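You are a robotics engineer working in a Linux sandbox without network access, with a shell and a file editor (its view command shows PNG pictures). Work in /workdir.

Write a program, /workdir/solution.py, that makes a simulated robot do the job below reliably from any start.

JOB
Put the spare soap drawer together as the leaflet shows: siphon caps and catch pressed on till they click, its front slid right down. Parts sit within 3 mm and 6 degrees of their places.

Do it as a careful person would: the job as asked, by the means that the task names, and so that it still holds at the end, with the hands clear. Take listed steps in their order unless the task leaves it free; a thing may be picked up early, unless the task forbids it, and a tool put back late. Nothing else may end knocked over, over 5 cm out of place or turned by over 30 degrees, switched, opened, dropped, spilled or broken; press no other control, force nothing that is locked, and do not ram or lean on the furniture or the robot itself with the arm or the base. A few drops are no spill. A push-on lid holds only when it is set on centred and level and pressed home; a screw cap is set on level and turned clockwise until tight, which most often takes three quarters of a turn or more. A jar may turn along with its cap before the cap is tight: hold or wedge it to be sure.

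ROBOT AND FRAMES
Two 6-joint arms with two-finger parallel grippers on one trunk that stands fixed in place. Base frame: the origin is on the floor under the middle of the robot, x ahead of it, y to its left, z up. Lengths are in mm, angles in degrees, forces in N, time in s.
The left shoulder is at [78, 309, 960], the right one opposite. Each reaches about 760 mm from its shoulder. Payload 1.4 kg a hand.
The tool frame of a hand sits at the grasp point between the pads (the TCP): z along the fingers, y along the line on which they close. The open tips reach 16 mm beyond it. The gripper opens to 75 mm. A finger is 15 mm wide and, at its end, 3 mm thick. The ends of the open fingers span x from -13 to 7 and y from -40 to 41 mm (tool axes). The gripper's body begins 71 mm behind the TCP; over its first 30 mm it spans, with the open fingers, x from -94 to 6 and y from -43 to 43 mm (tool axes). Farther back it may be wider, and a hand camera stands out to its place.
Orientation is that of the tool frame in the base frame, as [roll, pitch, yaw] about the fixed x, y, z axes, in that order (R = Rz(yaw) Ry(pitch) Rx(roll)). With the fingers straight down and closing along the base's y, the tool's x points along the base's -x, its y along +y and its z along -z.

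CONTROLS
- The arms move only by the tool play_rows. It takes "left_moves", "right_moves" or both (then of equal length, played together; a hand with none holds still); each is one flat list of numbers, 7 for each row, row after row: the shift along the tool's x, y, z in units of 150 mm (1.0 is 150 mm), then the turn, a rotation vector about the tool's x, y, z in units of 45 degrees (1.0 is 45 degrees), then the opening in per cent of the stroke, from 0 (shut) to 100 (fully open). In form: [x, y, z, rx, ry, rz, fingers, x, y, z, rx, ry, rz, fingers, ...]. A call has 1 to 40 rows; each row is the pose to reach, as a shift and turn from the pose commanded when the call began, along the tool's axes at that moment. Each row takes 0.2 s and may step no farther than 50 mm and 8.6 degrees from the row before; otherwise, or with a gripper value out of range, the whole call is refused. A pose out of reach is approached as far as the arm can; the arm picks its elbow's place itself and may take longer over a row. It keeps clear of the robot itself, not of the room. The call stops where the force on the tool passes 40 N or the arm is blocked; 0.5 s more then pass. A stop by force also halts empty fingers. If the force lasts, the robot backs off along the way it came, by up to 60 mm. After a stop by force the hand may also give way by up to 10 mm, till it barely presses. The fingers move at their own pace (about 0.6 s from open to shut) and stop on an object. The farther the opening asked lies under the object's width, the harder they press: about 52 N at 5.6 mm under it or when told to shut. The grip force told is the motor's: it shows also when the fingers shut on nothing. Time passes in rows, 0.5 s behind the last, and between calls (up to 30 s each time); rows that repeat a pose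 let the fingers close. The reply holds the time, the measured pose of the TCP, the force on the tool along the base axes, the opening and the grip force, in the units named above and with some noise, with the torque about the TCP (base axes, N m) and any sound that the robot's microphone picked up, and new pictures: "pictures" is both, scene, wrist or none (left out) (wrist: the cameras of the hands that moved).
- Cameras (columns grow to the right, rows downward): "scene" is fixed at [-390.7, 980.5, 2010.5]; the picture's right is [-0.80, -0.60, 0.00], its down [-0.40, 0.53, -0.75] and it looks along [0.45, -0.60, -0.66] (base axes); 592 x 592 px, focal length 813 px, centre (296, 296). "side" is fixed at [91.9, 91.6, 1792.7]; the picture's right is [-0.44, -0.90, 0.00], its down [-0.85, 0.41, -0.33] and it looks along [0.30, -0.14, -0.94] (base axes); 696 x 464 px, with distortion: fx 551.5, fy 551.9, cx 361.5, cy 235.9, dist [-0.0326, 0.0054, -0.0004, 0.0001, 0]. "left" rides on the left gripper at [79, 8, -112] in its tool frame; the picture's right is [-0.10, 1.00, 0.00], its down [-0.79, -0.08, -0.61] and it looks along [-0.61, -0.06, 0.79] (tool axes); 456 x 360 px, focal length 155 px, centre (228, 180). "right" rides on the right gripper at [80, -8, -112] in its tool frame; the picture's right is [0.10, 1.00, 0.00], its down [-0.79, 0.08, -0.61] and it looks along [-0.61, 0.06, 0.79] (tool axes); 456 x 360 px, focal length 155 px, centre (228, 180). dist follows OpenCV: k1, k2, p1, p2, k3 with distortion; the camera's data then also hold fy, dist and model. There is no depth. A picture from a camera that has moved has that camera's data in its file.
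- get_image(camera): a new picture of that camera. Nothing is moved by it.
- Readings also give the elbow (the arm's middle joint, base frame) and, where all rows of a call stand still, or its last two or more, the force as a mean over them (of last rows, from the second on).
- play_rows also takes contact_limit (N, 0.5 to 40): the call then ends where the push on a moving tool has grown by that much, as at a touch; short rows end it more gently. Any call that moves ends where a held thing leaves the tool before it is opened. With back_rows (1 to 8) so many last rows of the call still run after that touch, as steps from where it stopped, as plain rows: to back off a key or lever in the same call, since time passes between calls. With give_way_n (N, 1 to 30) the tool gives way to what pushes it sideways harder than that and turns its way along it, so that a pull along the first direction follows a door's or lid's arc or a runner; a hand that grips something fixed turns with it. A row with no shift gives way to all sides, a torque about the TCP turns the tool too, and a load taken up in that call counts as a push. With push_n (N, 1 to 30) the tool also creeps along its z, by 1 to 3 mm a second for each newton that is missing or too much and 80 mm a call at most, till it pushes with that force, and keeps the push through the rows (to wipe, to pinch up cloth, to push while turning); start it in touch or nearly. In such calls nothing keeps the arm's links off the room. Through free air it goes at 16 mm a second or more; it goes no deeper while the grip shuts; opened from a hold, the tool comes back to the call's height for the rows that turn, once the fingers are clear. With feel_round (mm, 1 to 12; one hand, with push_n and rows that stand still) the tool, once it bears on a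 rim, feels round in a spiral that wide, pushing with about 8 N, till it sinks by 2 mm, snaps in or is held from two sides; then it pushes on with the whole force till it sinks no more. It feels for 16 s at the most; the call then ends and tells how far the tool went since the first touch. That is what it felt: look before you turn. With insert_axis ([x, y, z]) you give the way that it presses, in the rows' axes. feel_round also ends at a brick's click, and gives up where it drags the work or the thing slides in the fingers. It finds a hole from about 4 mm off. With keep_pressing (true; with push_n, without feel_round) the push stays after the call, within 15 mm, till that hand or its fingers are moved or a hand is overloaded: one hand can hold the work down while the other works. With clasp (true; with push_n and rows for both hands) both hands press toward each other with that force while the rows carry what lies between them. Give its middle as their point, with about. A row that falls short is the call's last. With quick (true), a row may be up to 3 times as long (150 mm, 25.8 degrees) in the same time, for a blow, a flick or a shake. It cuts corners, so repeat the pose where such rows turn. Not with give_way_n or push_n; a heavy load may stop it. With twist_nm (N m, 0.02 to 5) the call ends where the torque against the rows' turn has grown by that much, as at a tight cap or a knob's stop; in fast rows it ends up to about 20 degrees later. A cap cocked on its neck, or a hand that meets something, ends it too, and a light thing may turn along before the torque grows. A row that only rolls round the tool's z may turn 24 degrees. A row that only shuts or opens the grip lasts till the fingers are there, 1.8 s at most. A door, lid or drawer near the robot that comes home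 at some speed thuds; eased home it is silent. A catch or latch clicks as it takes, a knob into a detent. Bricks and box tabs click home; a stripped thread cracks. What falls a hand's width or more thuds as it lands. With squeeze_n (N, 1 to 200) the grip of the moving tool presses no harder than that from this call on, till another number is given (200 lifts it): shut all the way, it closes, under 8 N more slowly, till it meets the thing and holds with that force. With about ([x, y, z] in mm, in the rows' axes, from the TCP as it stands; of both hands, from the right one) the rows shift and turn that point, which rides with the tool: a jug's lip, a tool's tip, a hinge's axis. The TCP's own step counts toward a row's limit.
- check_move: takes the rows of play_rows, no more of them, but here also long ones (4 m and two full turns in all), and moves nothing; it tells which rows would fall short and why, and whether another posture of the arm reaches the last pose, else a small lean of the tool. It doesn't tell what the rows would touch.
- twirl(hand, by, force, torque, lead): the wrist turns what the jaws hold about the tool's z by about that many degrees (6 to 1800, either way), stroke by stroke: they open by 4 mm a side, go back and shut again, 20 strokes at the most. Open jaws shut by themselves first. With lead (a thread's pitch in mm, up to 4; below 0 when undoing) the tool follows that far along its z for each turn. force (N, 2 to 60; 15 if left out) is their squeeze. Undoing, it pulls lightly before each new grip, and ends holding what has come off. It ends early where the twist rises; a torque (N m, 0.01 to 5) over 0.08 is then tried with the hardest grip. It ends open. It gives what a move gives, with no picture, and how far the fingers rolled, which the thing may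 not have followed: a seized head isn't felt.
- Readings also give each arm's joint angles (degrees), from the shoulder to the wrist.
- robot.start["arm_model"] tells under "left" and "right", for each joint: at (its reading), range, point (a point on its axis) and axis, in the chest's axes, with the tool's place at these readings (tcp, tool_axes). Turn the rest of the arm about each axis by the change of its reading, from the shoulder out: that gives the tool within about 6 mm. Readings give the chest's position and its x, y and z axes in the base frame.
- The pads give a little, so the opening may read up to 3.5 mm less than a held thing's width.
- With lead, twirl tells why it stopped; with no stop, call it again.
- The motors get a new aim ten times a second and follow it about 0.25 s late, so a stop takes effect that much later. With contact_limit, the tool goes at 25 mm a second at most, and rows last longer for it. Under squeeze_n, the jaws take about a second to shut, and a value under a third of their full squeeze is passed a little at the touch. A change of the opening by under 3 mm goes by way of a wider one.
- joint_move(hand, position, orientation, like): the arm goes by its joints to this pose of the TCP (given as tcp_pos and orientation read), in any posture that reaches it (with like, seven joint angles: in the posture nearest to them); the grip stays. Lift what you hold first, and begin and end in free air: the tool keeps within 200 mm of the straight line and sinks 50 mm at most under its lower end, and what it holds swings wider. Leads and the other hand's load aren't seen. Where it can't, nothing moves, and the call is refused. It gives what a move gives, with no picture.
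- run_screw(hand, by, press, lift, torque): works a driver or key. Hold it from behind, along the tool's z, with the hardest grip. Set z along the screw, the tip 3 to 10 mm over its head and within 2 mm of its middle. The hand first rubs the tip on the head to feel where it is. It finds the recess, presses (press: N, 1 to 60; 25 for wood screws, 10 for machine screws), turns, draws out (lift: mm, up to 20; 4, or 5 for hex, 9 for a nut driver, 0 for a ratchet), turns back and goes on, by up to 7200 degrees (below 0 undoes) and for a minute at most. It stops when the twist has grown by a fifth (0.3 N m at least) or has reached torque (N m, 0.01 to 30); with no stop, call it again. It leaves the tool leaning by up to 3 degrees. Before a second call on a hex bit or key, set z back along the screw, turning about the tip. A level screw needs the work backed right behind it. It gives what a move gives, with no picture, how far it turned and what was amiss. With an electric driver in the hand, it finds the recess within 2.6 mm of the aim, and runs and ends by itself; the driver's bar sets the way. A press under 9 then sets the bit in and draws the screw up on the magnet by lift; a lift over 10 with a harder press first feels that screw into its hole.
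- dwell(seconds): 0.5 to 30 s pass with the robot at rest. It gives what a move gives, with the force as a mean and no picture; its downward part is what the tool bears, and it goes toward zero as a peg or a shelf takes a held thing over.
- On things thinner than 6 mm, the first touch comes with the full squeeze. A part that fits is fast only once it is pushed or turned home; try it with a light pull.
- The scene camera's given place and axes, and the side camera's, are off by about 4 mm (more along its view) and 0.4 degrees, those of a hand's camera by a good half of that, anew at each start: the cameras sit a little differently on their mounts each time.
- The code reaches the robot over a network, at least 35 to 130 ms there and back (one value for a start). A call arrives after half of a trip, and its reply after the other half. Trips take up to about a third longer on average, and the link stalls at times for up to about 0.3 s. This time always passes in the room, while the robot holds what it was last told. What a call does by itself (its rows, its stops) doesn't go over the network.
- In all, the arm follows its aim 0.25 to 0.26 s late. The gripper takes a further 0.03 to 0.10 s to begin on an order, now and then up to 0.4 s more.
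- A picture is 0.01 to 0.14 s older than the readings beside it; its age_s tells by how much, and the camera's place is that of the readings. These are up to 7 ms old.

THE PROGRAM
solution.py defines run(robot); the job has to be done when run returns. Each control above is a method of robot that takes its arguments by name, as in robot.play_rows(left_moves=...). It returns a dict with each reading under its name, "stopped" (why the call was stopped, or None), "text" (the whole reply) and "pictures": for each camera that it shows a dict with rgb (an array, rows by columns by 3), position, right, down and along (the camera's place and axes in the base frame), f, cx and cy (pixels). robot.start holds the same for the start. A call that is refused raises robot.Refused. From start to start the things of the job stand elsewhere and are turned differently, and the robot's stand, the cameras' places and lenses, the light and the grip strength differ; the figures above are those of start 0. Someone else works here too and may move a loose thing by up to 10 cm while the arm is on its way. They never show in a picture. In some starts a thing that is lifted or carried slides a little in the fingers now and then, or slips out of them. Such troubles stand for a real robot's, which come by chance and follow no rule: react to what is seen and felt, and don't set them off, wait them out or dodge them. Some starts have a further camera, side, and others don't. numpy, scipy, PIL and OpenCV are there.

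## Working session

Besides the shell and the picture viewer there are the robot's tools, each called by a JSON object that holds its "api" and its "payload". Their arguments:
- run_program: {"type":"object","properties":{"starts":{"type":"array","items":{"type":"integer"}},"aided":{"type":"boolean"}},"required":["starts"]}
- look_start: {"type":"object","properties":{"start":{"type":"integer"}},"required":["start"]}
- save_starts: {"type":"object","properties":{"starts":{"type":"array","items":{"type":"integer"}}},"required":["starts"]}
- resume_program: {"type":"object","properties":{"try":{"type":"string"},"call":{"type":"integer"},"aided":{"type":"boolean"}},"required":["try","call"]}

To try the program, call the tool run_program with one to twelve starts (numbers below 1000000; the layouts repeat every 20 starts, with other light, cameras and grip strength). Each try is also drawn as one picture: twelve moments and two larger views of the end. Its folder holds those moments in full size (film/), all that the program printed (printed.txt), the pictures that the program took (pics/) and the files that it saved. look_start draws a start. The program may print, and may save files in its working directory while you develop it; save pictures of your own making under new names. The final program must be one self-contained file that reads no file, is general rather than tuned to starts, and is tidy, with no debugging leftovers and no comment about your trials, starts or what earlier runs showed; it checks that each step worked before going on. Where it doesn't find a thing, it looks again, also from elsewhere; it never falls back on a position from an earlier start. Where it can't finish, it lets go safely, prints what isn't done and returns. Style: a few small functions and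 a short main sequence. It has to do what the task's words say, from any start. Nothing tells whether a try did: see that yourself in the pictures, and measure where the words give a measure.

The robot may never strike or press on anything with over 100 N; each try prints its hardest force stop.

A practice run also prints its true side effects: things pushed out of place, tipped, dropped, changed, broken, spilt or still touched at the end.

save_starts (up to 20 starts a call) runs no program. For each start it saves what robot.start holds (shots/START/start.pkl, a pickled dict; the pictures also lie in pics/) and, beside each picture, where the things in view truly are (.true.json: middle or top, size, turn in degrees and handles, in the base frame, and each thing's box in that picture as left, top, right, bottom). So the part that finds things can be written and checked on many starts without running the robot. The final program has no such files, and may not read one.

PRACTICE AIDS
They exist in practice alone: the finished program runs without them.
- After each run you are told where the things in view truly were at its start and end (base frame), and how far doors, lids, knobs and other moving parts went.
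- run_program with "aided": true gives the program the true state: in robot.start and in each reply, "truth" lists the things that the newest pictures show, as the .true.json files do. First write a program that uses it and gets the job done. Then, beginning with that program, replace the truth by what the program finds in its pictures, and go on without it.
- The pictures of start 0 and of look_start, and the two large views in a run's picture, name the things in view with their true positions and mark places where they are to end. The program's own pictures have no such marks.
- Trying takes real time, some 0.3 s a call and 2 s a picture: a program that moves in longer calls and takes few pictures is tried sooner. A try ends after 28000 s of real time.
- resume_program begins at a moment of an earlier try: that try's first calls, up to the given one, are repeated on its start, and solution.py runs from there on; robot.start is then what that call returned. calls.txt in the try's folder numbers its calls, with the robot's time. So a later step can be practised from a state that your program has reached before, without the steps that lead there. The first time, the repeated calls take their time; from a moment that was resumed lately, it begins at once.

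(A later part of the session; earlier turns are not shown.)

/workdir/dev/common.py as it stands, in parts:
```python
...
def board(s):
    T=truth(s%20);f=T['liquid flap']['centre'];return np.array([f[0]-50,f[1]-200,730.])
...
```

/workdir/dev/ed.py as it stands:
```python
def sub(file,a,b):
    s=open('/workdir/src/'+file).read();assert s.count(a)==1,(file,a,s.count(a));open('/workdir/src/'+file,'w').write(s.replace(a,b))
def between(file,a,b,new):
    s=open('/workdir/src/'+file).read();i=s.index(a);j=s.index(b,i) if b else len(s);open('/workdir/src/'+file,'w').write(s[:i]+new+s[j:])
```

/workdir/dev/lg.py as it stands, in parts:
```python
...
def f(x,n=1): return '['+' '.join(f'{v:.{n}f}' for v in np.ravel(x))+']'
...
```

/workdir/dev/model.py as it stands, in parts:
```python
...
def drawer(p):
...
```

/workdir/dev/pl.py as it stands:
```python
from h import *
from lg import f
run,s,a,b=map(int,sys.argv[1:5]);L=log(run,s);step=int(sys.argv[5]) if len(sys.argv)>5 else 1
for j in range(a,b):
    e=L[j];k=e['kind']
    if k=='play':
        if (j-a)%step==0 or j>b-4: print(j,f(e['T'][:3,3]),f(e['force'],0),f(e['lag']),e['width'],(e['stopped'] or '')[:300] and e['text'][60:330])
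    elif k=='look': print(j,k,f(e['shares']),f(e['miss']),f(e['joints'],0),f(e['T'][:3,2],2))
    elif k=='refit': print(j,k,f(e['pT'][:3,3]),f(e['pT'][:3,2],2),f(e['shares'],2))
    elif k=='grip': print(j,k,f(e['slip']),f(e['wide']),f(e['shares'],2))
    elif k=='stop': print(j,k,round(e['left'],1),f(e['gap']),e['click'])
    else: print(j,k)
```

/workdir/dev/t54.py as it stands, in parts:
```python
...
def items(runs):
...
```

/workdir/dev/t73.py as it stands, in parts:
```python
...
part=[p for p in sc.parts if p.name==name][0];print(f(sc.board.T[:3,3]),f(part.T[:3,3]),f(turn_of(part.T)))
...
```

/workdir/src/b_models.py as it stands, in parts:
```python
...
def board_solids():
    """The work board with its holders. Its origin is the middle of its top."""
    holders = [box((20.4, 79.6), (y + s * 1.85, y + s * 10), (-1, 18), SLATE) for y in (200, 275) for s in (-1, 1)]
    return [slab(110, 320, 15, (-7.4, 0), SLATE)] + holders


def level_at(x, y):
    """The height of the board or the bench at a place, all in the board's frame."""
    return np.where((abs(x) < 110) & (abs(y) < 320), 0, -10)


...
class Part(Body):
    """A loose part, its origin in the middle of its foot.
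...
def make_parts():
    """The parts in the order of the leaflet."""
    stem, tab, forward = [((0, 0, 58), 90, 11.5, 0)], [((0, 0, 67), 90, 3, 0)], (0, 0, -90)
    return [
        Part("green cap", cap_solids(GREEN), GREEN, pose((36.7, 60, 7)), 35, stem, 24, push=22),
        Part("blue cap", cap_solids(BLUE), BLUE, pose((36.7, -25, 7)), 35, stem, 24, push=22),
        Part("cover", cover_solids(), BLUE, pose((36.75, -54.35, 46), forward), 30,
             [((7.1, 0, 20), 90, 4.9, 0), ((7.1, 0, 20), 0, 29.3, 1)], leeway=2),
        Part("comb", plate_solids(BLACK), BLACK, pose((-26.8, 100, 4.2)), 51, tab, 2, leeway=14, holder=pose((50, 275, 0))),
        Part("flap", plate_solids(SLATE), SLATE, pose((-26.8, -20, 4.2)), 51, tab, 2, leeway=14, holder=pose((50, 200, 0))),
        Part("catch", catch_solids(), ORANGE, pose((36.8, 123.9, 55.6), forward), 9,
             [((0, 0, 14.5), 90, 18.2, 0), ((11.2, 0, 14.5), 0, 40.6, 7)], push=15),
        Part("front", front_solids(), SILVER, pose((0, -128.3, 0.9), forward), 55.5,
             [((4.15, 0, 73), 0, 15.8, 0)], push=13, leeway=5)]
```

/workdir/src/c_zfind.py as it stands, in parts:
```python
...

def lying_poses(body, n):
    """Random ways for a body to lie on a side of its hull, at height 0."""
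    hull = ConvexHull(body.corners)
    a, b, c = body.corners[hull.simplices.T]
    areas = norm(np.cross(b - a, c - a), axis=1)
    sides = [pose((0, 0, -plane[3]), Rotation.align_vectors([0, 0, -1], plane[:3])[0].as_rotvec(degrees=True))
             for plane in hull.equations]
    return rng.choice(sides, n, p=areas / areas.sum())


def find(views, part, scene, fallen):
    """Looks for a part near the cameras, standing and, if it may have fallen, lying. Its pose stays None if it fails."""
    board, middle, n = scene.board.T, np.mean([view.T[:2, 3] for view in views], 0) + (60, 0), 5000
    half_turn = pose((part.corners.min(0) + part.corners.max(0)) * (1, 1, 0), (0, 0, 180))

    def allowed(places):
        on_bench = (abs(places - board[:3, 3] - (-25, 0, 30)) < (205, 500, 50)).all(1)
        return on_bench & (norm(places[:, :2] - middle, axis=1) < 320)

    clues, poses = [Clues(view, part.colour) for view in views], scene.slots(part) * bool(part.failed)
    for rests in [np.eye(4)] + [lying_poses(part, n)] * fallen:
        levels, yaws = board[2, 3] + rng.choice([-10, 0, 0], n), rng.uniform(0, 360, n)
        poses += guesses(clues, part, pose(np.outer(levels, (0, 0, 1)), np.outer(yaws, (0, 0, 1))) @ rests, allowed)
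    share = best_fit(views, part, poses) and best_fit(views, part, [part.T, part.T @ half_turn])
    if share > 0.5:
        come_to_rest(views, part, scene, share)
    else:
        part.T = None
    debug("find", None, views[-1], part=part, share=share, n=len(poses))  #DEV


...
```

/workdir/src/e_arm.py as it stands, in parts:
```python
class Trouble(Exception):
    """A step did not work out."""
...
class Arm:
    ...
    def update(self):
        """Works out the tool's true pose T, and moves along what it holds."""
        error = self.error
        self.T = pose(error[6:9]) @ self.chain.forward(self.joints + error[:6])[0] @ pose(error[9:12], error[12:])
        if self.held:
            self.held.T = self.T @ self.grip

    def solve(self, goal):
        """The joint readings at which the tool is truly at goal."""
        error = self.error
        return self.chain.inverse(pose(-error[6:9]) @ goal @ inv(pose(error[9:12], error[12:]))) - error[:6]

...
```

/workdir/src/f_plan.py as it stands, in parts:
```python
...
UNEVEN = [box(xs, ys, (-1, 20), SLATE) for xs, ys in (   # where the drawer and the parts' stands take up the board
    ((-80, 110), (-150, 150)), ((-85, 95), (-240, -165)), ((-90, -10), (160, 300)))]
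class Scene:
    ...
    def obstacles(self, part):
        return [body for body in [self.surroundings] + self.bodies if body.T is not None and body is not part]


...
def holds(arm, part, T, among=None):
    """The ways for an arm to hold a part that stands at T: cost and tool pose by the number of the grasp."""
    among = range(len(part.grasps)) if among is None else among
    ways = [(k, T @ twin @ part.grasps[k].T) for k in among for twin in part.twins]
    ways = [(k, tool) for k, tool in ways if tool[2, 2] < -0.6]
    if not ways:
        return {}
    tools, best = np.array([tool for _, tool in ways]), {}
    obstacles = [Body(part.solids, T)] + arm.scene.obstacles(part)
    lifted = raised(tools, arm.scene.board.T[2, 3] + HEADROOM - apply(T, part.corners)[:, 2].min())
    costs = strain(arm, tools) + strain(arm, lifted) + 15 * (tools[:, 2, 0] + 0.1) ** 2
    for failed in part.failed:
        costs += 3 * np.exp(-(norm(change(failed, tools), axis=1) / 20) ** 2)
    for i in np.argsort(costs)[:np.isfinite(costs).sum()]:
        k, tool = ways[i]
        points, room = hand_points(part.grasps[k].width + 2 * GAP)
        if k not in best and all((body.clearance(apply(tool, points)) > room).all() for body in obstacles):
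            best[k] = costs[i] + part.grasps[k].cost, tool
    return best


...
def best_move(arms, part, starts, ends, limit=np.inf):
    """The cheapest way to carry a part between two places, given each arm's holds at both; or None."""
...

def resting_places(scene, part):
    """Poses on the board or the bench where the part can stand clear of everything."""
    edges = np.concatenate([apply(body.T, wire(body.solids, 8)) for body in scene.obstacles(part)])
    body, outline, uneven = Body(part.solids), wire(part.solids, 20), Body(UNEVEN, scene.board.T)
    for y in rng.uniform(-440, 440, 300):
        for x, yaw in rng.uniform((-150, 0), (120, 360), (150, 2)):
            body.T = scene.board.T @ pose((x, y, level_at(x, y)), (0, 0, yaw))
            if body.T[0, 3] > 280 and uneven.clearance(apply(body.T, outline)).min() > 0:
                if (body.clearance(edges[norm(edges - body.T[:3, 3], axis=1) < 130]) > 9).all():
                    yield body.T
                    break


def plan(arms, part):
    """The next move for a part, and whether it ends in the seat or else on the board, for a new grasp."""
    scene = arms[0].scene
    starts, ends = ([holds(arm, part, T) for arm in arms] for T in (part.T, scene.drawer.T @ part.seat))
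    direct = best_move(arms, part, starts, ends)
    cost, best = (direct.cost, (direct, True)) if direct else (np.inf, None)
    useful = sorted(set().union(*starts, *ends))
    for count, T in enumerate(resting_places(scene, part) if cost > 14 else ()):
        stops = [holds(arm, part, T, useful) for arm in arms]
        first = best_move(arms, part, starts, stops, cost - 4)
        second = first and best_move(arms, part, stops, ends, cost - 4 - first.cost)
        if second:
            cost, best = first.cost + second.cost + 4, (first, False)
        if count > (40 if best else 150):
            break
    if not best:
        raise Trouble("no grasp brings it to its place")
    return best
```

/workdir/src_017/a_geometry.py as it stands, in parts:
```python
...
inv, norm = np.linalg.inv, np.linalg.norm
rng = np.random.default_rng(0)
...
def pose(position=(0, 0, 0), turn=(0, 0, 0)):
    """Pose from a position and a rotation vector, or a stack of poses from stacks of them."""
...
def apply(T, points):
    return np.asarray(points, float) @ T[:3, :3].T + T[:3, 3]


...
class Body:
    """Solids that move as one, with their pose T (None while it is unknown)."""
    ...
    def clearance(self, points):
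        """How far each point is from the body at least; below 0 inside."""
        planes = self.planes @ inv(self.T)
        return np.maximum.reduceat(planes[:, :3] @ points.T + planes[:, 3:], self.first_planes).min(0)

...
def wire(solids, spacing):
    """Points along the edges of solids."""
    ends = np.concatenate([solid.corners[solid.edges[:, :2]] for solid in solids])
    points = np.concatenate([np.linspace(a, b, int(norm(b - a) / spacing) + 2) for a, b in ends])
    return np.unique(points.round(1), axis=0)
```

```bash
cd /workdir && cat dev/pre.py dev/t73.py dev/lg.py dev/vw.py dev/ed.py; ls runs | tail -30; ls dev
```

```text
import pickle, time, traceback, re as _re
LOG=[];TRUTH={};LAST={}
TN={'green cap':'green siphon cap','blue cap':'blue siphon cap','cover':'softener cover','comb':'lint comb','flap':'liquid flap','catch':'release catch','front':'drawer front'}
TC={'green cap':((0,0,34.5),0),'blue cap':((0,0,34.5),0),'catch':((11.5,0,9),0),'flap':((0,0,37),90),'comb':((0,0,37),90),'cover':((0,0,14),0),'front':((0,0,39),0)}
def truepose(name,t):
    T=pose(t['centre'],(0,0,t['yaw']+TC[name][1]))@pose(-np.array(TC[name][0]))
    if t['tilt']==0: T[2,3]=t['foot_top_z'][0]
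    return T
class Spy:
    def __init__(s,r): s.r=r;s.start=r.start;s.Refused=r.Refused;s.n=0;s.see(r.start);LOG.append(dict(kind='start',start=r.start))
    def see(s,r):
        t=r.get('truth')
        if t:
            for x in (t if isinstance(t,list) else t.get('things',[])): TRUTH[x['name']]=x
        LAST['truth']=t;LAST['t']=r.get('t',LAST.get('t'));LAST['call']=s.n
    def __getattr__(s,n):
        def f(**k):
            s.n+=1;r=getattr(s.r,n)(**k);s.see(r)
            if n=='get_image' and 'heard' in r['text']: LOG.append(dict(kind='note',what='IMG '+r['text'][r['text'].index('heard'):][:30]))
            return r
        return f
def debug(kind,arm=None,view=None,**k):
    e=dict(kind=kind,t=LAST.get('t'),call=LAST.get('call'),cpu=time.process_time())
    if arm is not None: e.update(side=arm.side,T=arm.T,force=arm.force,width=arm.width,held=arm.held and arm.held.name,grip=arm.grip,lag=np.array(arm.aim-arm.joints),joints=arm.joints,error=arm.error.copy(),mount=getattr(arm,'mount',None))
    if view is not None:
        e.update(cam=view.T,rgb=view.rgb,f=view.f,centre=view.centre,truth=LAST.get('truth'),poses=[(getattr(b,'name',len(b.solids)),b.T) for b in view.scene])
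    if 'reply' in k:
        r=k.pop('reply');e.update(stopped=r['stopped'],text=' '.join(l for l in r['text'].split('\n') if not _re.match(r'(left_|right_|chest|t:|truth)',l))[:500])
    if 'part' in k: k['pT']=k['part'].T;k['part']=k['part'].name
    e.update(k);LOG.append(e)
def dump(): pickle.dump(LOG,open('log.pkl','wb'))
from h import *
from lg import f
class R: pass
Arm.reaches=lambda *a:True
run,s,idx=map(int,sys.argv[1:4]);name=sys.argv[4]
L=log(run,s);r=R();r.start=L[0]['start'];sc=Scene();arms=[Arm(r,k,sc) for k in('right','left')]
e=[x for x in L[:idx] if 'poses' in x][-1];P=dict(e['poses'][2:9])
sc.board.T=sc.surroundings.T=e['poses'][0][1];sc.drawer.T=e['poses'][1][1]
for p in sc.parts: p.T=P[p.name]
for a in arms: a.error=[x for x in L[:idx] if x.get('side')==a.side][-1]['error']
part=[p for p in sc.parts if p.name==name][0];print(f(sc.board.T[:3,3]),f(part.T[:3,3]),f(turn_of(part.T)))
if __name__=='__main__':
    starts,ends=([holds(arm,part,T) for arm in arms] for T in(part.T,sc.drawer.T@part.seat))
    for w in starts+ends: print(len(w),sorted(round(float(c),1) for c,_ in w.values())[:5])
    useful=sorted(set().union(*starts,*ends));t=time.time()
    PL=list(resting_places(sc,part));print(len(PL),time.time()-t)
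    for T in PL[:int(sys.argv[5])]:
        if abs(T[1,3])>250: continue
        stops=[holds(arm,part,T,useful) for arm in arms];a=best_move(arms,part,starts,stops);b=best_move(arms,part,stops,ends)
        print(f(T[:3,3],0),f(turn_of(T)[2],0),a and (a.arm.side,round(a.cost)),b and (b.arm.side,round(b.cost)))
    print(time.time()-t)
from h import *
import re
def f(x,n=1): return '['+' '.join(f'{v:.{n}f}' for v in np.ravel(x))+']'
def show(run,s,level=0,lo=0,hi=1e9):
    L=log(run,s);print('== start',s,'t',round([e['t'] for e in L if e.get('t')][-1]),'cpu',round([e['cpu'] for e in L if e.get('cpu')][-1]));line=''
    for i,e in enumerate(L):
        k=e['kind']
        if not lo<=i<=hi: continue
        if k=='plan': print(line);line=f"#{i} {e['name'][:5]} {e['side'][0]}{e['cost']:.0f}{'' if e['last'] else ' STOP'}:"
        elif k=='look' and (level>0 or e['slack']>1): line+=f" L{i}{f(e['shares'])}{f(e['miss'][:3])}"+(f"!{e['slack']}" if e['slack']>1 else '')
        elif k=='refit' and (level>0 or e['shares'][0]<.55): line+=f" r{i}:{e['shares'][0]:.2f}"
        elif k=='find' and (level>0 or e['share']>.3): line+=f" F{i}{e['part'][:5]}:{e['share']:.2f}"+('' if e['pT'] is None or e['pT'][2,2]>.9995 else f"t{np.degrees(np.arccos(e['pT'][2,2])):.0f}")
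        elif k=='shut' and level>0: line+=f" w{e['width']}"
        elif k=='settle' and (norm(e['gap'][:3])>2.5 or level>0 and e['steps']==6): line+=f" U{i}{f(e['gap'][:3])}"
        elif k=='grip' and (level>0 or abs(e['slip'][[0,2,4]]).max()>2): line+=f" {'G' if e.get('slid') else 'g'}{i}{f(e['slip'][[0,2,4]])}"+(f"{f(e['wide'][[0,2,4]])}{f(e['shares'],2)}" if level>0 else '')
        elif k=='stop': line+=f" s{i}:{e['left']:.1f}"+('*' if e['click'] else '')
        elif k=='seated' and (level>0 or abs(e['off']).max()>1.5): line+=f" seat{f(e['off'][:3])}"
        elif k=='trouble': line+=f" TROUBLE{i} {e['why'][:90]}"
        elif k=='note': line+=f" <{i} {e['what']}>"
        elif k=='play':
            if level>1: line+=f"\n  {i} c{e['call']} {f(e['T'][:3,3])} F{f(e['force'],0)} w{e['width']} {e['text'][:60] if level>2 else ''}"
            for w in re.findall(r'click|thud|crack|out of reach|left the|slid|slip',e['text']): line+=f" ({w}{i})"
    print(line)
if __name__=='__main__':
    a=sys.argv[1:]
    for s in (a[1].split(',') if len(a)>1 and a[1]!='*' else [d.split('start')[-1] for d in sorted(glob.glob(f'/workdir/runs/{int(a[0]):03d}_*'))]): show(int(a[0]),int(s),*map(int,a[2:]))
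from h import *
PARTS={p.name:p for p in make_parts()};BS,DS=board_solids(),drawer_solids()
def mkview(L,i):
    """view of log entry i (look or refit) with its scene"""
    e=L[i];j=i
    while L[j]['kind']!='look': j-=1
    a=L[j];sc=[];v=View(dict(rgb=e['rgb'],f=e['f'],cx=e['centre'][0],cy=e['centre'][1]),e['cam'],sc);v.named={}
    P=e["poses"];P=P[:9]+P[10:12] if len(P)>11 and P[9][0]==1 else P[:11];poses=[p for p in P if p[1] is not None];n=len(poses)
    for k,(name,T) in enumerate(poses):
        S=BS if k==0 else DS if k==1 else finger_solids(a['width'],1 if a['side']=='right' else -1) if k==n-2 else palm_solids(a["width"]) if k==n-1 else PARTS[name].solids
        sc.append(Body(S,T));v.named[name]=sc[-1]
    v.a=a;v.e=e
    return v
def crop(L,i,k=4,size=110,raw=False):
    v=mkview(L,i);e=L[i];b=v.named.get(e.get('part') or v.a['held'])
    if size>=360: im=draw(v,[] if raw else [v.scene[0],v.scene[1]]+v.scene[2:-2],k,gamma=.8)
    else:
        c=v.project(apply(b.T,b.corners).mean(0)) if b else v.project(v.a['T'][:3,3]);im=draw(v,[] if raw else ([b] if b else [])+[v.scene[1]],k,(c[0],c[1],size,size),gamma=.8)
    cv2.putText(im,str(i),(3,14),0,.5,(255,255,0));return im
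if __name__=='__main__':
    a=sys.argv[1:];run=int(a[0]);k,size,n=int(a[1]),int(a[2]),int(a[3]);ims=[]
    for x in a[4:]:
        s,ii=x.split(':');L=log(run,s)
        for i in ii.split(','): ims.append(crop(L,int(i.rstrip('r')),k,size,i.endswith('r')))
    save('a.png',grid(ims,n))
def sub(file,a,b):
    s=open('/workdir/src/'+file).read();assert s.count(a)==1,(file,a,s.count(a));open('/workdir/src/'+file,'w').write(s.replace(a,b))
def between(file,a,b,new):
    s=open('/workdir/src/'+file).read();i=s.index(a);j=s.index(b,i) if b else len(s);open('/workdir/src/'+file,'w').write(s[:i]+new+s[j:])
015_start1015
016_start1002
016_start1004
016_start1007
016_start1009
017_start1000
017_start1003
017_start1008
017_start1010
017_start1011
017_start1016
017_start1017
017_start1018
017_start1019
017_start1021
017_start1025
017_start1033
018_start1033
019_start2000
019_start2001
019_start2004
019_start2005
019_start2006
019_start2010
019_start2011
019_start2012
019_start2013
019_start2014
019_start2015
019_start2019
D.pkl
D68.pkl
D70.pkl
R.npy
V10.pkl
ba.py
ba1.pkl
base0.py
base1.py
common.py
e1.py
e2.py
e3.py
e4.py
e5.py
e6.py
e7.py
ed.py
h.py
kin.py
lg.py
lock9.pkl
m1.py
mk.sh
model.py
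pl.py
pre.py
seq.pkl
sf.py
solution_017.py
t1.py
t10.py
t11.py
t12.py
t13.py
t14.py
t15.py
t16.py
t17.py
t18.py
t19.py
t2.py
t20.py
t21.py
t22.py
t23.py
t24.py
t25.py
t26.py
t27.py
t3.py
t30.py
t31.py
t32.py
t33.py
t34.py
t35.py
t36.py
t37.py
t38.py
t39.py
t4.py
t40.py
t41.py
t42.py
t43.py
t44.py
t45.py
t46.py
t47.py
t48.py
t49.py
t5.py
t50.py
t51.py
t52.py
t53.py
t54.py
t55.py
t56.py
t57.py
t58.py
t59.py
t6.py
t60.py
t61.py
t62.py
t63.py
t64.py
t65.py
t66.py
t67.py
t68.py
t69.py
t7.py
t70.py
t71.py
t72.py
t73.py
t8.py
t9.py
vis.py
vw.py
```

```bash
cd /workdir && cp -r src src_019 && ls runs/019_start2000 runs/019_start2000/film && cat runs/019_start2000/printed.txt | tail -20 && cd dev && python lg.py 19 2000 && cat h.py && tail -40 ../runs/019_start2000/calls.txt | cut -c1-150
```

```text
runs/019_start2000:
calls.txt
film
film.png
log.pkl
pics
printed.txt
solution.py

runs/019_start2000/film:
00_0s.png
01_75s.png
02_111s.png
03_157s.png
04_219s.png
05_303s.png
06_381s.png
07_525s.png
08_721s.png
09_940s.png
10_1045s.png
11_1163s.png
Stopped: no grasp brings it to its place. Not fitted: front
== start 2000 t 1163 cpu 217
 <2 board 0.81> F10green:0.74 F11blue :0.78 F13catch:0.83 F14front:0.87 F23cover:0.96t7
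#26 green r5: s106:0.5*
#116 blue  r4: s200:-0.1*
#210 cover l4 STOP:
#259 cover r4: s340:-1.5
#350 comb l4: s408:50.4 s449:0.7
#458 flap l11: s550:-0.6
#560 catch r4 STOP:
#612 catch l7: U669[-0.9 0.6 -2.7] s677:-1.7* r681:0.32
#686 front r6 STOP:
#735 front r5: (left the760) TROUBLE761 stopped in row 7 (right hand): the held thing left the tool; the commanded pose is now the F773front:0.73t79
from common import *
import time,sys
np.set_printoptions(suppress=True,linewidth=220,precision=2)
for f in sorted(glob.glob('/workdir/src/[a-z]_*.py')): exec(compile(open(f).read(),f,'exec'))
def debug(*a,**k): pass
def rtcp(r,h):
    T=np.eye(4);T[:3,:3]=Rotation.from_euler('xyz',r[h+'_orientation'],degrees=True).as_matrix();T[:3,3]=r[h+'_tcp_pos'];return T
def pcam(p):
    T=np.eye(4);T[:3,:3]=Rotation.from_matrix(np.c_[p['right'],p['down'],p['along']]).as_matrix();T[:3,3]=p['position'];return T
def draw(v,bodies,k=3,crop=None,spacing=2,gamma=1):
    im=cv2.resize((255*(v.rgb/255)**gamma).astype(np.uint8),None,fx=k,fy=k,interpolation=cv2.INTER_CUBIC)
    for b,col in zip(bodies,itertools.cycle([(255,0,0),(255,255,0),(255,0,255),(0,255,255)])):
        P,n=v.edge_points(b,spacing)
        for x,y in v.project(P)*k: im[int(y):int(y)+1+(k>3),int(x):int(x)+1+(k>3)]=col
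    if crop is not None:
        x,y,w,h=[int(c) for c in crop];x=int(np.clip(x-w//2,0,456-w));y=int(np.clip(y-h//2,0,360-h));im=im[y*k:(y+h)*k,x*k:(x+w)*k]
    return flip(im)
NAMES={'green siphon cap':(lambda:cap_solids(GREEN),(0,0,34.5),0),'blue siphon cap':(lambda:cap_solids(BLUE),(0,0,34.5),0),'release catch':(catch_solids,(11.5,0,9),0),'liquid flap':(lambda:plate_solids(SLATE),(0,0,37),90),'lint comb':(lambda:plate_solids(BLACK),(0,0,37),90),'softener cover':(cover_solids,(0,0,14),0),'drawer front':(front_solids,(0,0,39),0)}
def truepose(t):
    T=pose(t['centre'],(0,0,t['yaw']+NAMES[t['name']][2]))@pose(-np.array(NAMES[t['name']][1]))
    if t['tilt']==0: T[2,3]=t['foot_top_z'][0]
    return T
def views9(tags=None,starts=S9):
    import common
    lock={(s,tag):T for s,tag,c,T,left,q in pickle.load(open('/workdir/dev/lock9.pkl','rb'))};BS,DS=board_solids(),drawer_solids();SS={n:x[0]() for n,x in NAMES.items()}
    for s in starts:
        O=common.board(s);tr=truth(s)
        for tag,c,p,r in pics(9,None,s):
            if tag=='start' or (tags and tag not in tags): continue
            T=lock[s,tag];H=T@inv(pcam(p))@rtcp(r,c)
            v=View(p,T,[Body(BS,pose(O)),Body(DS,pose(O)),Body(finger_solids(75,1 if c=='right' else -1),H),Body(palm_solids(75),H)])
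            v.parts={n:Body(SS[n],truepose(tr[n])) for n in NAMES if n in tr};v.s,v.tag,v.tr,v.O=s,tag,tr,O
            yield v
634 1072.8 s play_rows
635 1074.3 s play_rows
636 1075.7 s play_rows
637 1076.8 s play_rows
638 1078.6 s play_rows
639 1081.0 s play_rows
640 1083.9 s play_rows
641 1085.0 s play_rows
642 1089.6 s play_rows
643 1090.6 s play_rows
644 1090.7 s get_image
645 1092.7 s play_rows
646 1094.1 s play_rows
647 1095.7 s play_rows
648 1097.2 s play_rows
649 1098.6 s play_rows
650 1100.0 s play_rows
651 1101.5 s play_rows
652 1101.6 s get_image
653 1103.3 s play_rows
654 1104.8 s play_rows
655 1106.2 s play_rows
656 1107.6 s play_rows
657 1109.1 s play_rows
658 1110.5 s play_rows
659 1112.3 s play_rows
660 1114.7 s play_rows
661 1115.8 s play_rows
662 1117.6 s play_rows
663 1120.0 s play_rows
664 1123.9 s play_rows
665 1124.9 s play_rows
666 1128.6 s play_rows
667 1128.8 s get_image
668 1130.7 s play_rows
669 1131.0 s get_image
670 1133.3 s play_rows
671 1133.5 s get_image
672 1162.0 s play_rows
673 1163.0 s play_rows
```

View /workdir/start0/pics/000_side.png

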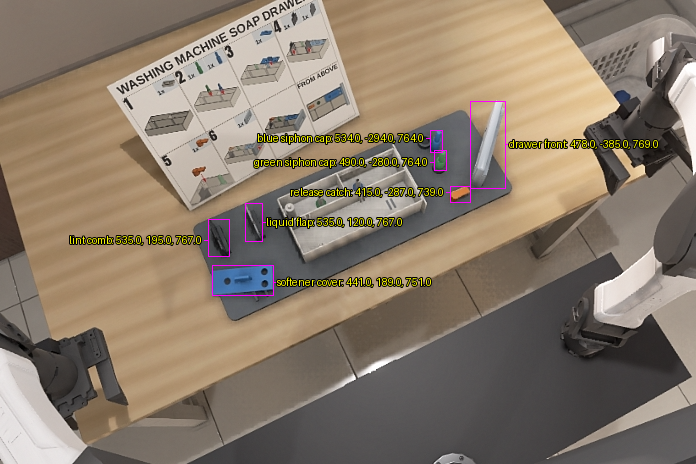

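View /workdir/runs/019_start2000/film.png

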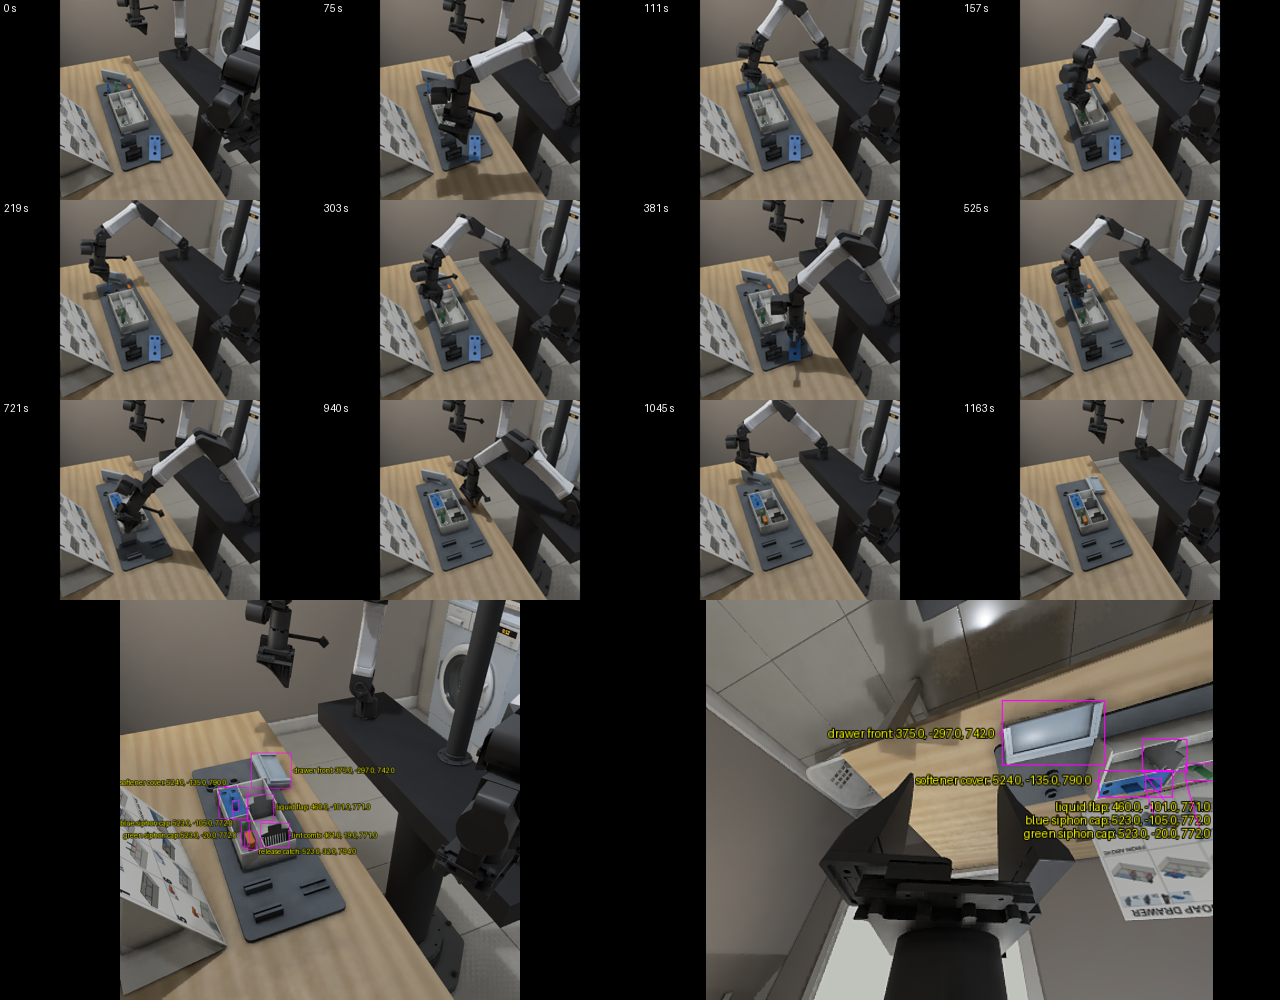

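```bash
cd /workdir/dev && python pl.py 19 2000 735 775 | cut -c1-200; python t73.py 19 2000 775 front 0
```

```text
735 plan
736 [345.8 -288.8 849.6] [1 -0 1] [0.4 0.4 0.3 -0.1 0.0 -0.1] 28.1 
737 [345.4 -288.9 842.3] [0 -0 1] [0.4 0.6 0.2 -0.1 0.0 0.2] 28.1 
738 look [0.9 0.5] [-0.2 1.5 -1.2 0.1 -0.2 0.1] [7 11 126 40 85 -79] [0.02 0.07 -1.00]
739 refit [339.9 -285.9 721.1] [0.00 -0.00 1.00] [0.77]
740 [345.7 -288.3 823.9] [1 1 1] [-0.0 0.4 0.1 0.1 -0.0 -0.2] 28.1 
741 [344.5 -287.7 822.0] [-1 -1 0] [-0.2 0.5 -0.1 0.4 -0.1 -0.4] 28.1 
742 settle
743 [343.8 -288.7 816.8] [-2 0 0] [-0.1 0.7 -0.2 0.2 0.0 0.0] 28.1 
744 [343.9 -288.5 811.7] [-1 0 0] [-0.1 0.4 0.2 -0.3 0.1 0.1] 28.1 
745 [344.0 -288.9 809.3] [1 -0 2] [0.0 0.4 0.2 -0.3 0.2 0.2] 28.1 
746 [344.2 -287.9 808.1] [-0 -0 1] [-0.1 0.4 0.3 -0.5 0.3 0.2] 28.1 
747 [344.1 -288.4 806.0] [0 -1 0] [-0.2 0.3 0.3 -0.2 0.1 -0.0] 28.1 
748 look [1.0 1.0] [0.0 0.0 0.0 0.0 0.0 0.0] [7 16 129 33 85 -79] [0.00 0.07 -1.00]
749 refit [339.8 -285.9 721.5] [0.00 -0.00 1.00] [0.69]
750 settle
751 [344.9 -288.5 804.5] [-0 0 1] [-0.2 0.3 0.4 -0.1 0.0 -0.2] 28.1 
752 [343.0 -288.8 802.7] [-1 0 1] [-0.1 0.5 0.1 -0.1 0.2 -0.4] 28.1 
753 [343.0 -288.2 801.5] [-2 -0 0] [-0.1 0.3 0.0 0.0 0.2 -0.3] 28.1 
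754 [342.5 -288.6 800.8] [-1 -0 0] [-0.1 0.1 -0.0 0.1 0.3 -0.4] 28.1 
755 [343.2 -289.5 802.4] [2 2 -1] [0.1 -0.6 -0.0 -0.1 0.4 -0.4] 28.1 
756 [343.7 -288.6 803.1] [2 -0 -0] [-0.1 -0.4 -0.1 -0.1 0.1 -0.3] 28.1 
757 settle
758 [343.6 -289.0 803.1] [2 0 0] [0.0 -0.4 -0.1 -0.1 0.2 -0.3] 15.2 
759 shut
760 [340.8 -289.3 829.1] [0 -1 0] [0.0 0.0 0.0 0.0 0.0 0.0] 0.1 .0] stopped in row 7 (right hand): the held thing left the tool; the commanded pose is now the measured one
761 trouble
762 [340.8 -289.8 829.2] [0 0 -0] [0.1 0.0 0.0 -0.0 0.0 0.0] 0.1 
763 [340.8 -289.7 829.1] [0 -0 0] [0.1 0.0 -0.0 0.0 -0.0 -0.0] 13.0 
764 [338.0 -290.6 869.1] [0 0 -1] [0.1 -0.6 -0.7 0.5 0.0 0.1] 13.0 
765 [259.4 -430.3 956.1] [1 -0 -1] [0.3 -0.6 -0.3 0.3 0.4 0.8] 13.0 
766 [259.3 -430.5 956.2] [-0 -1 -1] [0.4 -0.6 -0.3 0.3 0.4 0.8] 13.0 
767 [494.5 -286.2 898.1] [0 -1 1] [0.4 0.6 -0.3 0.0 0.3 0.2] 74.7 
768 look [0.9 0.9] [-0.4 -1.0 0.3 -0.1 0.4 -0.1] [-0 37 74 58 91 14] [0.17 -0.04 -0.98]
769 [454.7 -333.1 897.8] [-5 1 0] [-0.2 0.8 -0.7 0.5 -0.3 -0.4] 74.7 
770 look [0.8 0.8] [2.4 1.2 -1.2 0.2 -0.3 0.3] [-5 46 60 79 90 -6] [-0.13 -0.01 -0.99]
771 [484.8 -383.5 890.7] [5 -1 1] [-0.1 -0.9 0.5 -0.3 -0.2 -0.4] 74.7 
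772 look [0.9 0.8] [-0.2 -0.5 -0.0 0.0 0.5 0.1] [-11 38 74 60 82 -46] [0.13 0.10 -0.99]
773 find
774 [260.5 -430.6 959.0] [2 -1 1] [0.1 -0.5 0.2 -0.0 0.2 0.6] 74.7 
[485.0 -73.7 730.3] [335.8 -288.4 736.1] [2.5 78.8 -1.6]
0 []
0 []
11 [2.6, 2.7, 3.2, 3.4, 3.5]
0 []
207 6.7976155281066895
6.797658443450928
```

```bash
cd /workdir/dev && cat > e8.py <<'E'
from ed import *
sub('b_models.py',"""             [((4.15, 0, 73), 0, 15.8, 0)], push=13, leeway=5)]""","""             [((4.15, 0, 73), 0, 15.8, 0)] + rails, push=13, leeway=5)]""")
sub('b_models.py',"""    return [
        Part("green cap",""","""    rails = [((-12, y, z), 90, 12.8, 8) for y in (-74.2, 74.2) for z in (26, 38)]   # to stand the front up by
    return [
        Part("green cap",""")
sub('f_plan.py',"if tool[2, 2] < -0.6]","if tool[2, 2] < -0.35]")
sub('f_plan.py',"""    direct = best_move(arms, part, starts, ends)
""","""    direct = best_move(arms, part, starts, ends) if part.T[2, 2] > 0.9 else None
""")
E
python e8.py && cat > t74.py <<'E'
import sys
sys.argv=['','19','2000','775','front']
from t73 import *
print(arms[0].chain.range)
starts=[holds(arm,part,part.T) for arm in arms]
for k,(c,T) in starts[0].items(): print(k,round(c,1),f(T[:3,3]),f(T[:3,2],2),f((inv(part.T)@T)[:3,2],2),f((inv(part.T)@T)[:3,0],2),f(arms[0].solve(T),0))
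t=time.time()
m,last=plan(arms,part);print(time.time()-t,m.cost,m.arm.side,last)
for T in m[3:]: print(f(T[:3,3]),f(T[:3,2],2),f(T[:3,0],2),f(m.arm.solve(T),0))
print(m.grasp)
E
python t74.py
```

```text
[485.0 -73.7 730.3] [335.8 -288.4 736.1] [2.5 78.8 -1.6]
[[-148.  173.]
 [ -88.  118.]
 [   2.  175.]
 [ -88.   88.]
 [   2.  178.]
 [-118.  118.]]
1118 11.2 [372.3 -216.2 768.2] [0.09 0.01 -1.00] [0.99 0.00 -0.10] [-0.10 0.00 -0.99] [12 31 117 25 89 14]
848 11.2 [360.5 -215.7 765.9] [0.09 0.01 -1.00] [0.99 0.00 -0.10] [-0.10 0.00 -0.99] [13 30 120 23 90 15]
578 11.2 [365.7 -364.4 766.0] [0.09 0.01 -1.00] [0.99 0.00 -0.10] [-0.10 0.00 -0.99] [-13 31 119 24 87 -11]
308 11.3 [353.9 -363.9 763.7] [0.09 0.01 -1.00] [0.99 0.00 -0.10] [-0.10 0.00 -0.99] [-14 29 122 22 87 -11]
1115 11.5 [370.7 -216.1 767.9] [0.23 0.00 -0.97] [1.00 -0.00 0.03] [0.03 0.00 -1.00] [13 26 126 13 92 15]
845 11.5 [358.9 -215.6 765.5] [0.23 0.00 -0.97] [1.00 -0.00 0.03] [0.03 0.00 -1.00] [14 25 129 12 92 16]
575 11.5 [364.1 -364.4 765.6] [0.23 0.00 -0.97] [1.00 -0.00 0.03] [0.03 0.00 -1.00] [-14 25 128 12 86 -12]
305 11.6 [352.3 -363.8 763.3] [0.23 0.00 -0.97] [1.00 -0.00 0.03] [0.03 0.00 -1.00] [-15 24 131 10 86 -12]
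1121 11.6 [374.0 -216.3 768.3] [-0.05 0.02 -1.00] [0.97 0.00 -0.24] [-0.24 0.00 -0.97] [11 37 107 36 87 13]
851 11.6 [362.2 -215.7 766.0] [-0.05 0.02 -1.00] [0.97 0.00 -0.24] [-0.24 0.00 -0.97] [12 36 111 34 87 14]
581 11.6 [367.4 -364.5 766.1] [-0.05 0.02 -1.00] [0.97 0.00 -0.24] [-0.24 0.00 -0.97] [-13 37 109 35 89 -10]
311 11.6 [355.6 -364.0 763.8] [-0.05 0.02 -1.00] [0.97 0.00 -0.24] [-0.24 0.00 -0.97] [-13 35 113 33 89 -11]
1112 12.4 [369.1 -216.1 767.3] [0.36 -0.00 -0.93] [0.98 -0.00 0.17] [0.17 0.00 -0.98] [15 22 135 1 95 16]
572 12.4 [362.5 -364.3 765.1] [0.36 -0.00 -0.93] [0.98 -0.00 0.17] [0.17 0.00 -0.98] [-15 21 137 -0 84 -12]
842 12.4 [357.3 -215.5 765.0] [0.36 -0.00 -0.93] [0.98 -0.00 0.17] [0.17 0.00 -0.98] [16 20 138 -0 95 17]
302 12.5 [350.7 -363.7 762.7] [0.36 -0.00 -0.93] [0.98 -0.00 0.17] [0.17 0.00 -0.98] [-16 20 140 -2 84 -12]
314 12.5 [357.3 -364.0 763.7] [-0.19 0.02 -0.98] [0.93 0.00 -0.37] [-0.37 0.00 -0.93] [-12 42 103 44 90 -10]
1109 13.8 [367.6 -216.0 766.5] [0.49 -0.01 -0.87] [0.95 -0.00 0.31] [0.31 0.00 -0.95] [16 19 143 -12 98 17]
569 14.0 [361.0 -364.2 764.3] [0.49 -0.01 -0.87] [0.95 -0.00 0.31] [0.31 0.00 -0.95] [-16 18 145 -14 82 -12]
839 14.0 [355.9 -215.4 764.2] [0.49 -0.01 -0.87] [0.95 -0.00 0.31] [0.31 0.00 -0.95] [17 18 146 -13 98 17]
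317 14.1 [358.9 -364.1 763.3] [-0.32 0.03 -0.95] [0.87 0.00 -0.50] [-0.50 0.00 -0.87] [-12 49 93 55 91 -9]
299 14.2 [349.2 -363.7 762.0] [0.49 -0.01 -0.87] [0.95 -0.00 0.31] [0.31 0.00 -0.95] [-17 17 148 -16 82 -13]
1106 16.3 [366.3 -215.9 765.5] [0.60 -0.02 -0.80] [0.90 -0.00 0.44] [0.44 0.00 -0.90] [18 18 151 -26 101 17]Traceback (most recent call last):
  File "/workdir/dev/t74.py", line 8, in <module>
    m,last=plan(arms,part);print(time.time()-t,m.cost,m.arm.side,last)
           ~~~~^^^^^^^^^^^
  File "/workdir/src/f_plan.py", line 110, in plan
    raise Trouble("no grasp brings it to its place")
h.Trouble: no grasp brings it to its place
```

```bash
cd /workdir/dev && cat > e8.py <<'E'
from ed import *
between('f_plan.py','def resting_places',None,'''def resting_places(scene, part, attitude):
    """Poses on the board or the bench where the part can rest in this attitude, clear of everything."""
    edges = np.concatenate([apply(body.T, wire(body.solids, 8)) for body in scene.obstacles(part)])
    body, outline, uneven = Body(part.solids), wire(part.solids, 20), Body(UNEVEN, scene.board.T)
    for y in rng.uniform(-440, 440, 600):
        for x, yaw in rng.uniform((-150, 0), (120, 360), (150, 2)):
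            body.T = scene.board.T @ pose((x, y, level_at(x, y)), (0, 0, yaw)) @ attitude
            if body.T[0, 3] > 280 and uneven.clearance(apply(body.T, outline)).min() > 0:
                if (body.clearance(edges[norm(edges - body.T[:3, 3], axis=1) < 130]) > 9).all():
                    yield body.T
                    break


def route(arms, part, goals, attitude):
    """The first move toward one of these poses, and whether it gets there or else to a stop for a new grasp."""
    starts, ends = [holds(arm, part, part.T) for arm in arms], [{} for _ in arms]
    for T, (arm, end) in itertools.product(goals, zip(arms, ends)):
        end.update({k: way for k, way in holds(arm, part, T).items() if k not in end or way[0] < end[k][0]})
    direct = best_move(arms, part, starts, ends)
    cost, best = (direct.cost, (direct, True)) if direct else (np.inf, None)
    useful = sorted(set().union(*starts, *ends))
    for count, T in enumerate(resting_places(arms[0].scene, part, attitude) if cost > 14 else ()):
        stops = [holds(arm, part, T, useful) for arm in arms]
        first = best_move(arms, part, starts, stops, cost - 4)
        second = first and best_move(arms, part, stops, ends, cost - 4 - first.cost)
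        if second:
            cost, best = first.cost + second.cost + 4, (first, False)
        if count > (40 if best else 150):
            break
    if not best:
        raise Trouble(f"no grasp brings the {part.name} to its place")
    return best


def plan(arms, part):
    """The next move for a part, and whether it ends in the seat. A part that has fallen over is stood up first."""
    scene, standing = arms[0].scene, np.eye(4)
    if part.T[2, 2] > 0.9:
        return route(arms, part, [scene.drawer.T @ part.seat], standing)
    sides, shares = lying_poses(part)
    lying = sides[(np.log(shares) + 20 * sides[:, 2, :3] @ part.T[2, :3]).argmax()]
    return route(arms, part, itertools.islice(resting_places(scene, part, standing), 40), lying)[0], False
''')
between('c_zfind.py','def lying_poses','def find(','''def lying_poses(body):
    """The ways for a body to lie on a side of its hull, at height 0, and each side's share of the hull."""
    hull = ConvexHull(body.corners)
    a, b, c = body.corners[hull.simplices.T]
    areas = norm(np.cross(b - a, c - a), axis=1) + 1e-9
    sides = [pose((0, 0, -plane[3]), Rotation.align_vectors([0, 0, -1], plane[:3])[0].as_rotvec(degrees=True))
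             for plane in hull.equations]
    return np.array(sides), areas / areas.sum()


''')
sub('c_zfind.py','''    for rests in [np.eye(4)] + [lying_poses(part, n)] * fallen:
''','''    sides, shares = lying_poses(part)
    for rests in [np.eye(4)] + [rng.choice(sides, n, p=shares)] * fallen:
''')
sub('b_models.py',"for z in (26, 38)]","for z in (36,)]")
E
python e8.py && cat > t74.py <<'E'
import sys
a=sys.argv[1:]
sys.argv=['']+a[:4]
from t73 import *
def chain(verbose=True):
    out=''
    for n in range(6):
        t=time.time()
        try: m,last=plan(arms,part)
        except Trouble as e: return out+' FAIL'
        out+=f' {m.arm.side[0]}{m.cost:.0f}({time.time()-t:.0f}s)'
        if verbose:
            print(round(time.time()-t),round(m.cost),m.arm.side,last,f(m.grasp.T[:3,3]),f(m.grasp.T[:3,2],2),f(m.grasp.T[:3,0],2))
            for T in m[3:]: print('   ',f(T[:3,3]),f(T[:3,2],2),f(T[:3,0],2),f(m.arm.solve(T),0))
        if last: return out+' done'
        part.T=m.end@inv(m.grasp.T);out+='U' if part.T[2,2]>.9 else 'L'
    return out+' LOOP'
if __name__=='__main__': print(chain())
E
python t74.py 19 2000 775 front
```

```text
[485.0 -73.7 730.3] [335.8 -288.4 736.1] [2.5 78.8 -1.6]
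 FAIL
```

```bash
cd /workdir/dev && cat > t75.py <<'E'
import sys
sys.argv=['','19','2000','775','front']
from t73 import *
t=time.time()
PL=list(itertools.islice(resting_places(sc,part,np.eye(4)),40));print(time.time()-t)
def nm(k): g=part.grasps[k].T;return (round(g[1,3]/74),int(np.sign(g[0,0]*g[2,2]-g[2,0]*g[0,2])),round(np.degrees(np.arctan2(g[0,2],-g[2,2]))),round(part.grasps[k].cost,1))
E=set()
for T in PL:
    for arm in arms:
        h=holds(arm,part,T);E|={k for k in h if part.grasps[k].cost>5}
print(time.time()-t);print(sorted(map(nm,E)))
sides, shares = lying_poses(part)
lying = sides[(np.log(shares) + 20 * sides[:, 2, :3] @ part.T[2, :3]).argmax()];print(lying)
PL=list(itertools.islice(resting_places(sc,part,lying),40));print(len(PL),time.time()-t)
E=set()
for T in PL:
    for arm in arms:
        h=holds(arm,part,T);E|={k for k in h if part.grasps[k].cost>5}
print(time.time()-t);print(sorted(map(nm,E)))
E
python t75.py
```

```text
[485.0 -73.7 730.3] [335.8 -288.4 736.1] [2.5 78.8 -1.6]
1.1389491558074951
28.60618281364441
[(1, 1, 68, 10.4)]
[[-0.   0.   1.   0. ]
 [ 0.   1.   0.   0. ]
 [-1.   0.  -0.  12.1]
 [ 0.   0.   0.   1. ]]
40 32.845338106155396
52.39717483520508
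[(-1, -1, 68, 10.4), (-1, -1, 76, 10.4), (-1, -1, 84, 10.4), (-1, -1, 92, 10.4), (-1, -1, 100, 10.4), (-1, -1, 108, 10.4), (-1, -1, 116, 10.4), (-1, -1, 124, 10.4), (-1, -1, 132, 10.4), (-1, 1, 68, 10.4), (-1, 1, 76, 10.4), (-1, 1, 84, 10.4), (-1, 1, 92, 10.4), (-1, 1, 100, 10.4), (-1, 1, 108, 10.4), (-1, 1, 116, 10.4), (1, -1, 68, 10.4), (1, -1, 76, 10.4), (1, -1, 84, 10.4), (1, -1, 92, 10.4), (1, -1, 100, 10.4), (1, -1, 108, 10.4), (1, -1, 116, 10.4), (1, -1, 124, 10.4), (1, -1, 132, 10.4), (1, 1, 68, 10.4), (1, 1, 76, 10.4), (1, 1, 84, 10.4), (1, 1, 92, 10.4), (1, 1, 100, 10.4), (1, 1, 108, 10.4), (1, 1, 116, 10.4)]
```

```bash
cd /workdir/dev && sed -i 's/rails = \[((-12, y, z), 90, 12.8, 8) for y in (-74.2, 74.2) for z in (36,)\]/rails = [((-13.2, y, 36), 90, 12.8, 8) for y in (-74.2, 74.2)]/' ../src/b_models.py && python t75.py && python t74.py 19 2000 775 front
```

```text
[485.0 -73.7 730.3] [335.8 -288.4 736.1] [2.5 78.8 -1.6]
0.9698929786682129
29.164810180664062
[(-1, -1, 12, 10.4), (-1, -1, 20, 10.4), (-1, -1, 28, 10.4), (-1, -1, 36, 10.4), (-1, -1, 44, 10.4), (-1, -1, 52, 10.4), (1, -1, 12, 10.4), (1, -1, 20, 10.4), (1, -1, 28, 10.4), (1, -1, 36, 10.4), (1, -1, 44, 10.4), (1, -1, 52, 10.4), (1, -1, 60, 10.4), (1, 1, 68, 10.4)]
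[[-0.   0.   1.   0. ]
 [ 0.   1.   0.   0. ]
 [-1.   0.  -0.  12.1]
 [ 0.   0.   0.   1. ]]
40 33.26730298995972
53.87972617149353
[(-1, -1, 28, 10.4), (-1, -1, 36, 10.4), (-1, -1, 44, 10.4), (-1, -1, 52, 10.4), (-1, -1, 60, 10.4), (-1, -1, 68, 10.4), (-1, -1, 76, 10.4), (-1, -1, 84, 10.4), (-1, -1, 92, 10.4), (-1, -1, 100, 10.4), (-1, -1, 108, 10.4), (-1, -1, 116, 10.4), (-1, -1, 124, 10.4), (-1, -1, 132, 10.4), (-1, 1, 68, 10.4), (-1, 1, 76, 10.4), (-1, 1, 84, 10.4), (-1, 1, 92, 10.4), (-1, 1, 100, 10.4), (-1, 1, 108, 10.4), (-1, 1, 116, 10.4), (-1, 1, 124, 10.4), (-1, 1, 132, 10.4), (-1, 1, 140, 10.4), (-1, 1, 148, 10.4), (-1, 1, 156, 10.4), (1, -1, 28, 10.4), (1, -1, 36, 10.4), (1, -1, 44, 10.4), (1, -1, 52, 10.4), (1, -1, 60, 10.4), (1, -1, 68, 10.4), (1, -1, 76, 10.4), (1, -1, 84, 10.4), (1, -1, 92, 10.4), (1, -1, 100, 10.4), (1, -1, 108, 10.4), (1, -1, 116, 10.4), (1, -1, 124, 10.4), (1, -1, 132, 10.4), (1, 1, 68, 10.4), (1, 1, 76, 10.4), (1, 1, 84, 10.4), (1, 1, 92, 10.4), (1, 1, 100, 10.4), (1, 1, 108, 10.4), (1, 1, 116, 10.4), (1, 1, 124, 10.4), (1, 1, 132, 10.4), (1, 1, 140, 10.4), (1, 1, 148, 10.4)]
[485.0 -73.7 730.3] [335.8 -288.4 736.1] [2.5 78.8 -1.6]
46 25 right False [-25.2 -74.2 36.7] [0.99 0.00 -0.10] [-0.10 0.00 -0.99]
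    [363.5 -364.4 766.8] [0.09 0.01 -1.00] [-0.99 0.05 -0.09] [-13 30 119 24 87 -11]
    [488.8 -437.7 757.5] [0.08 0.07 -0.99] [0.76 0.64 0.11] [-27 47 93 36 83 113]
44 38 right False [-19.8 -74.2 46.1] [0.59 -0.00 -0.81] [0.81 -0.00 0.59]
    [481.7 -443.8 752.1] [0.62 0.52 -0.59] [-0.45 -0.38 -0.81] [-34 46 107 4 38 -65]
    [332.2 -369.8 766.3] [-0.22 -0.55 -0.81] [-0.30 -0.75 0.59] [8 44 116 39 119 -55]
1 5 right True [4.1 -2.4 80.9] [0.00 0.07 -1.00] [-0.00 -1.00 -0.07]
    [390.2 -418.4 801.1] [0.06 -0.03 -1.00] [-0.93 0.37 -0.07] [-22 33 104 37 89 -1]
    [484.6 -205.4 812.0] [0.07 -0.00 -1.00] [-1.00 0.00 -0.07] [11 48 76 51 90 10]
 r25(46s)L r38(44s)U r5(1s) done
```

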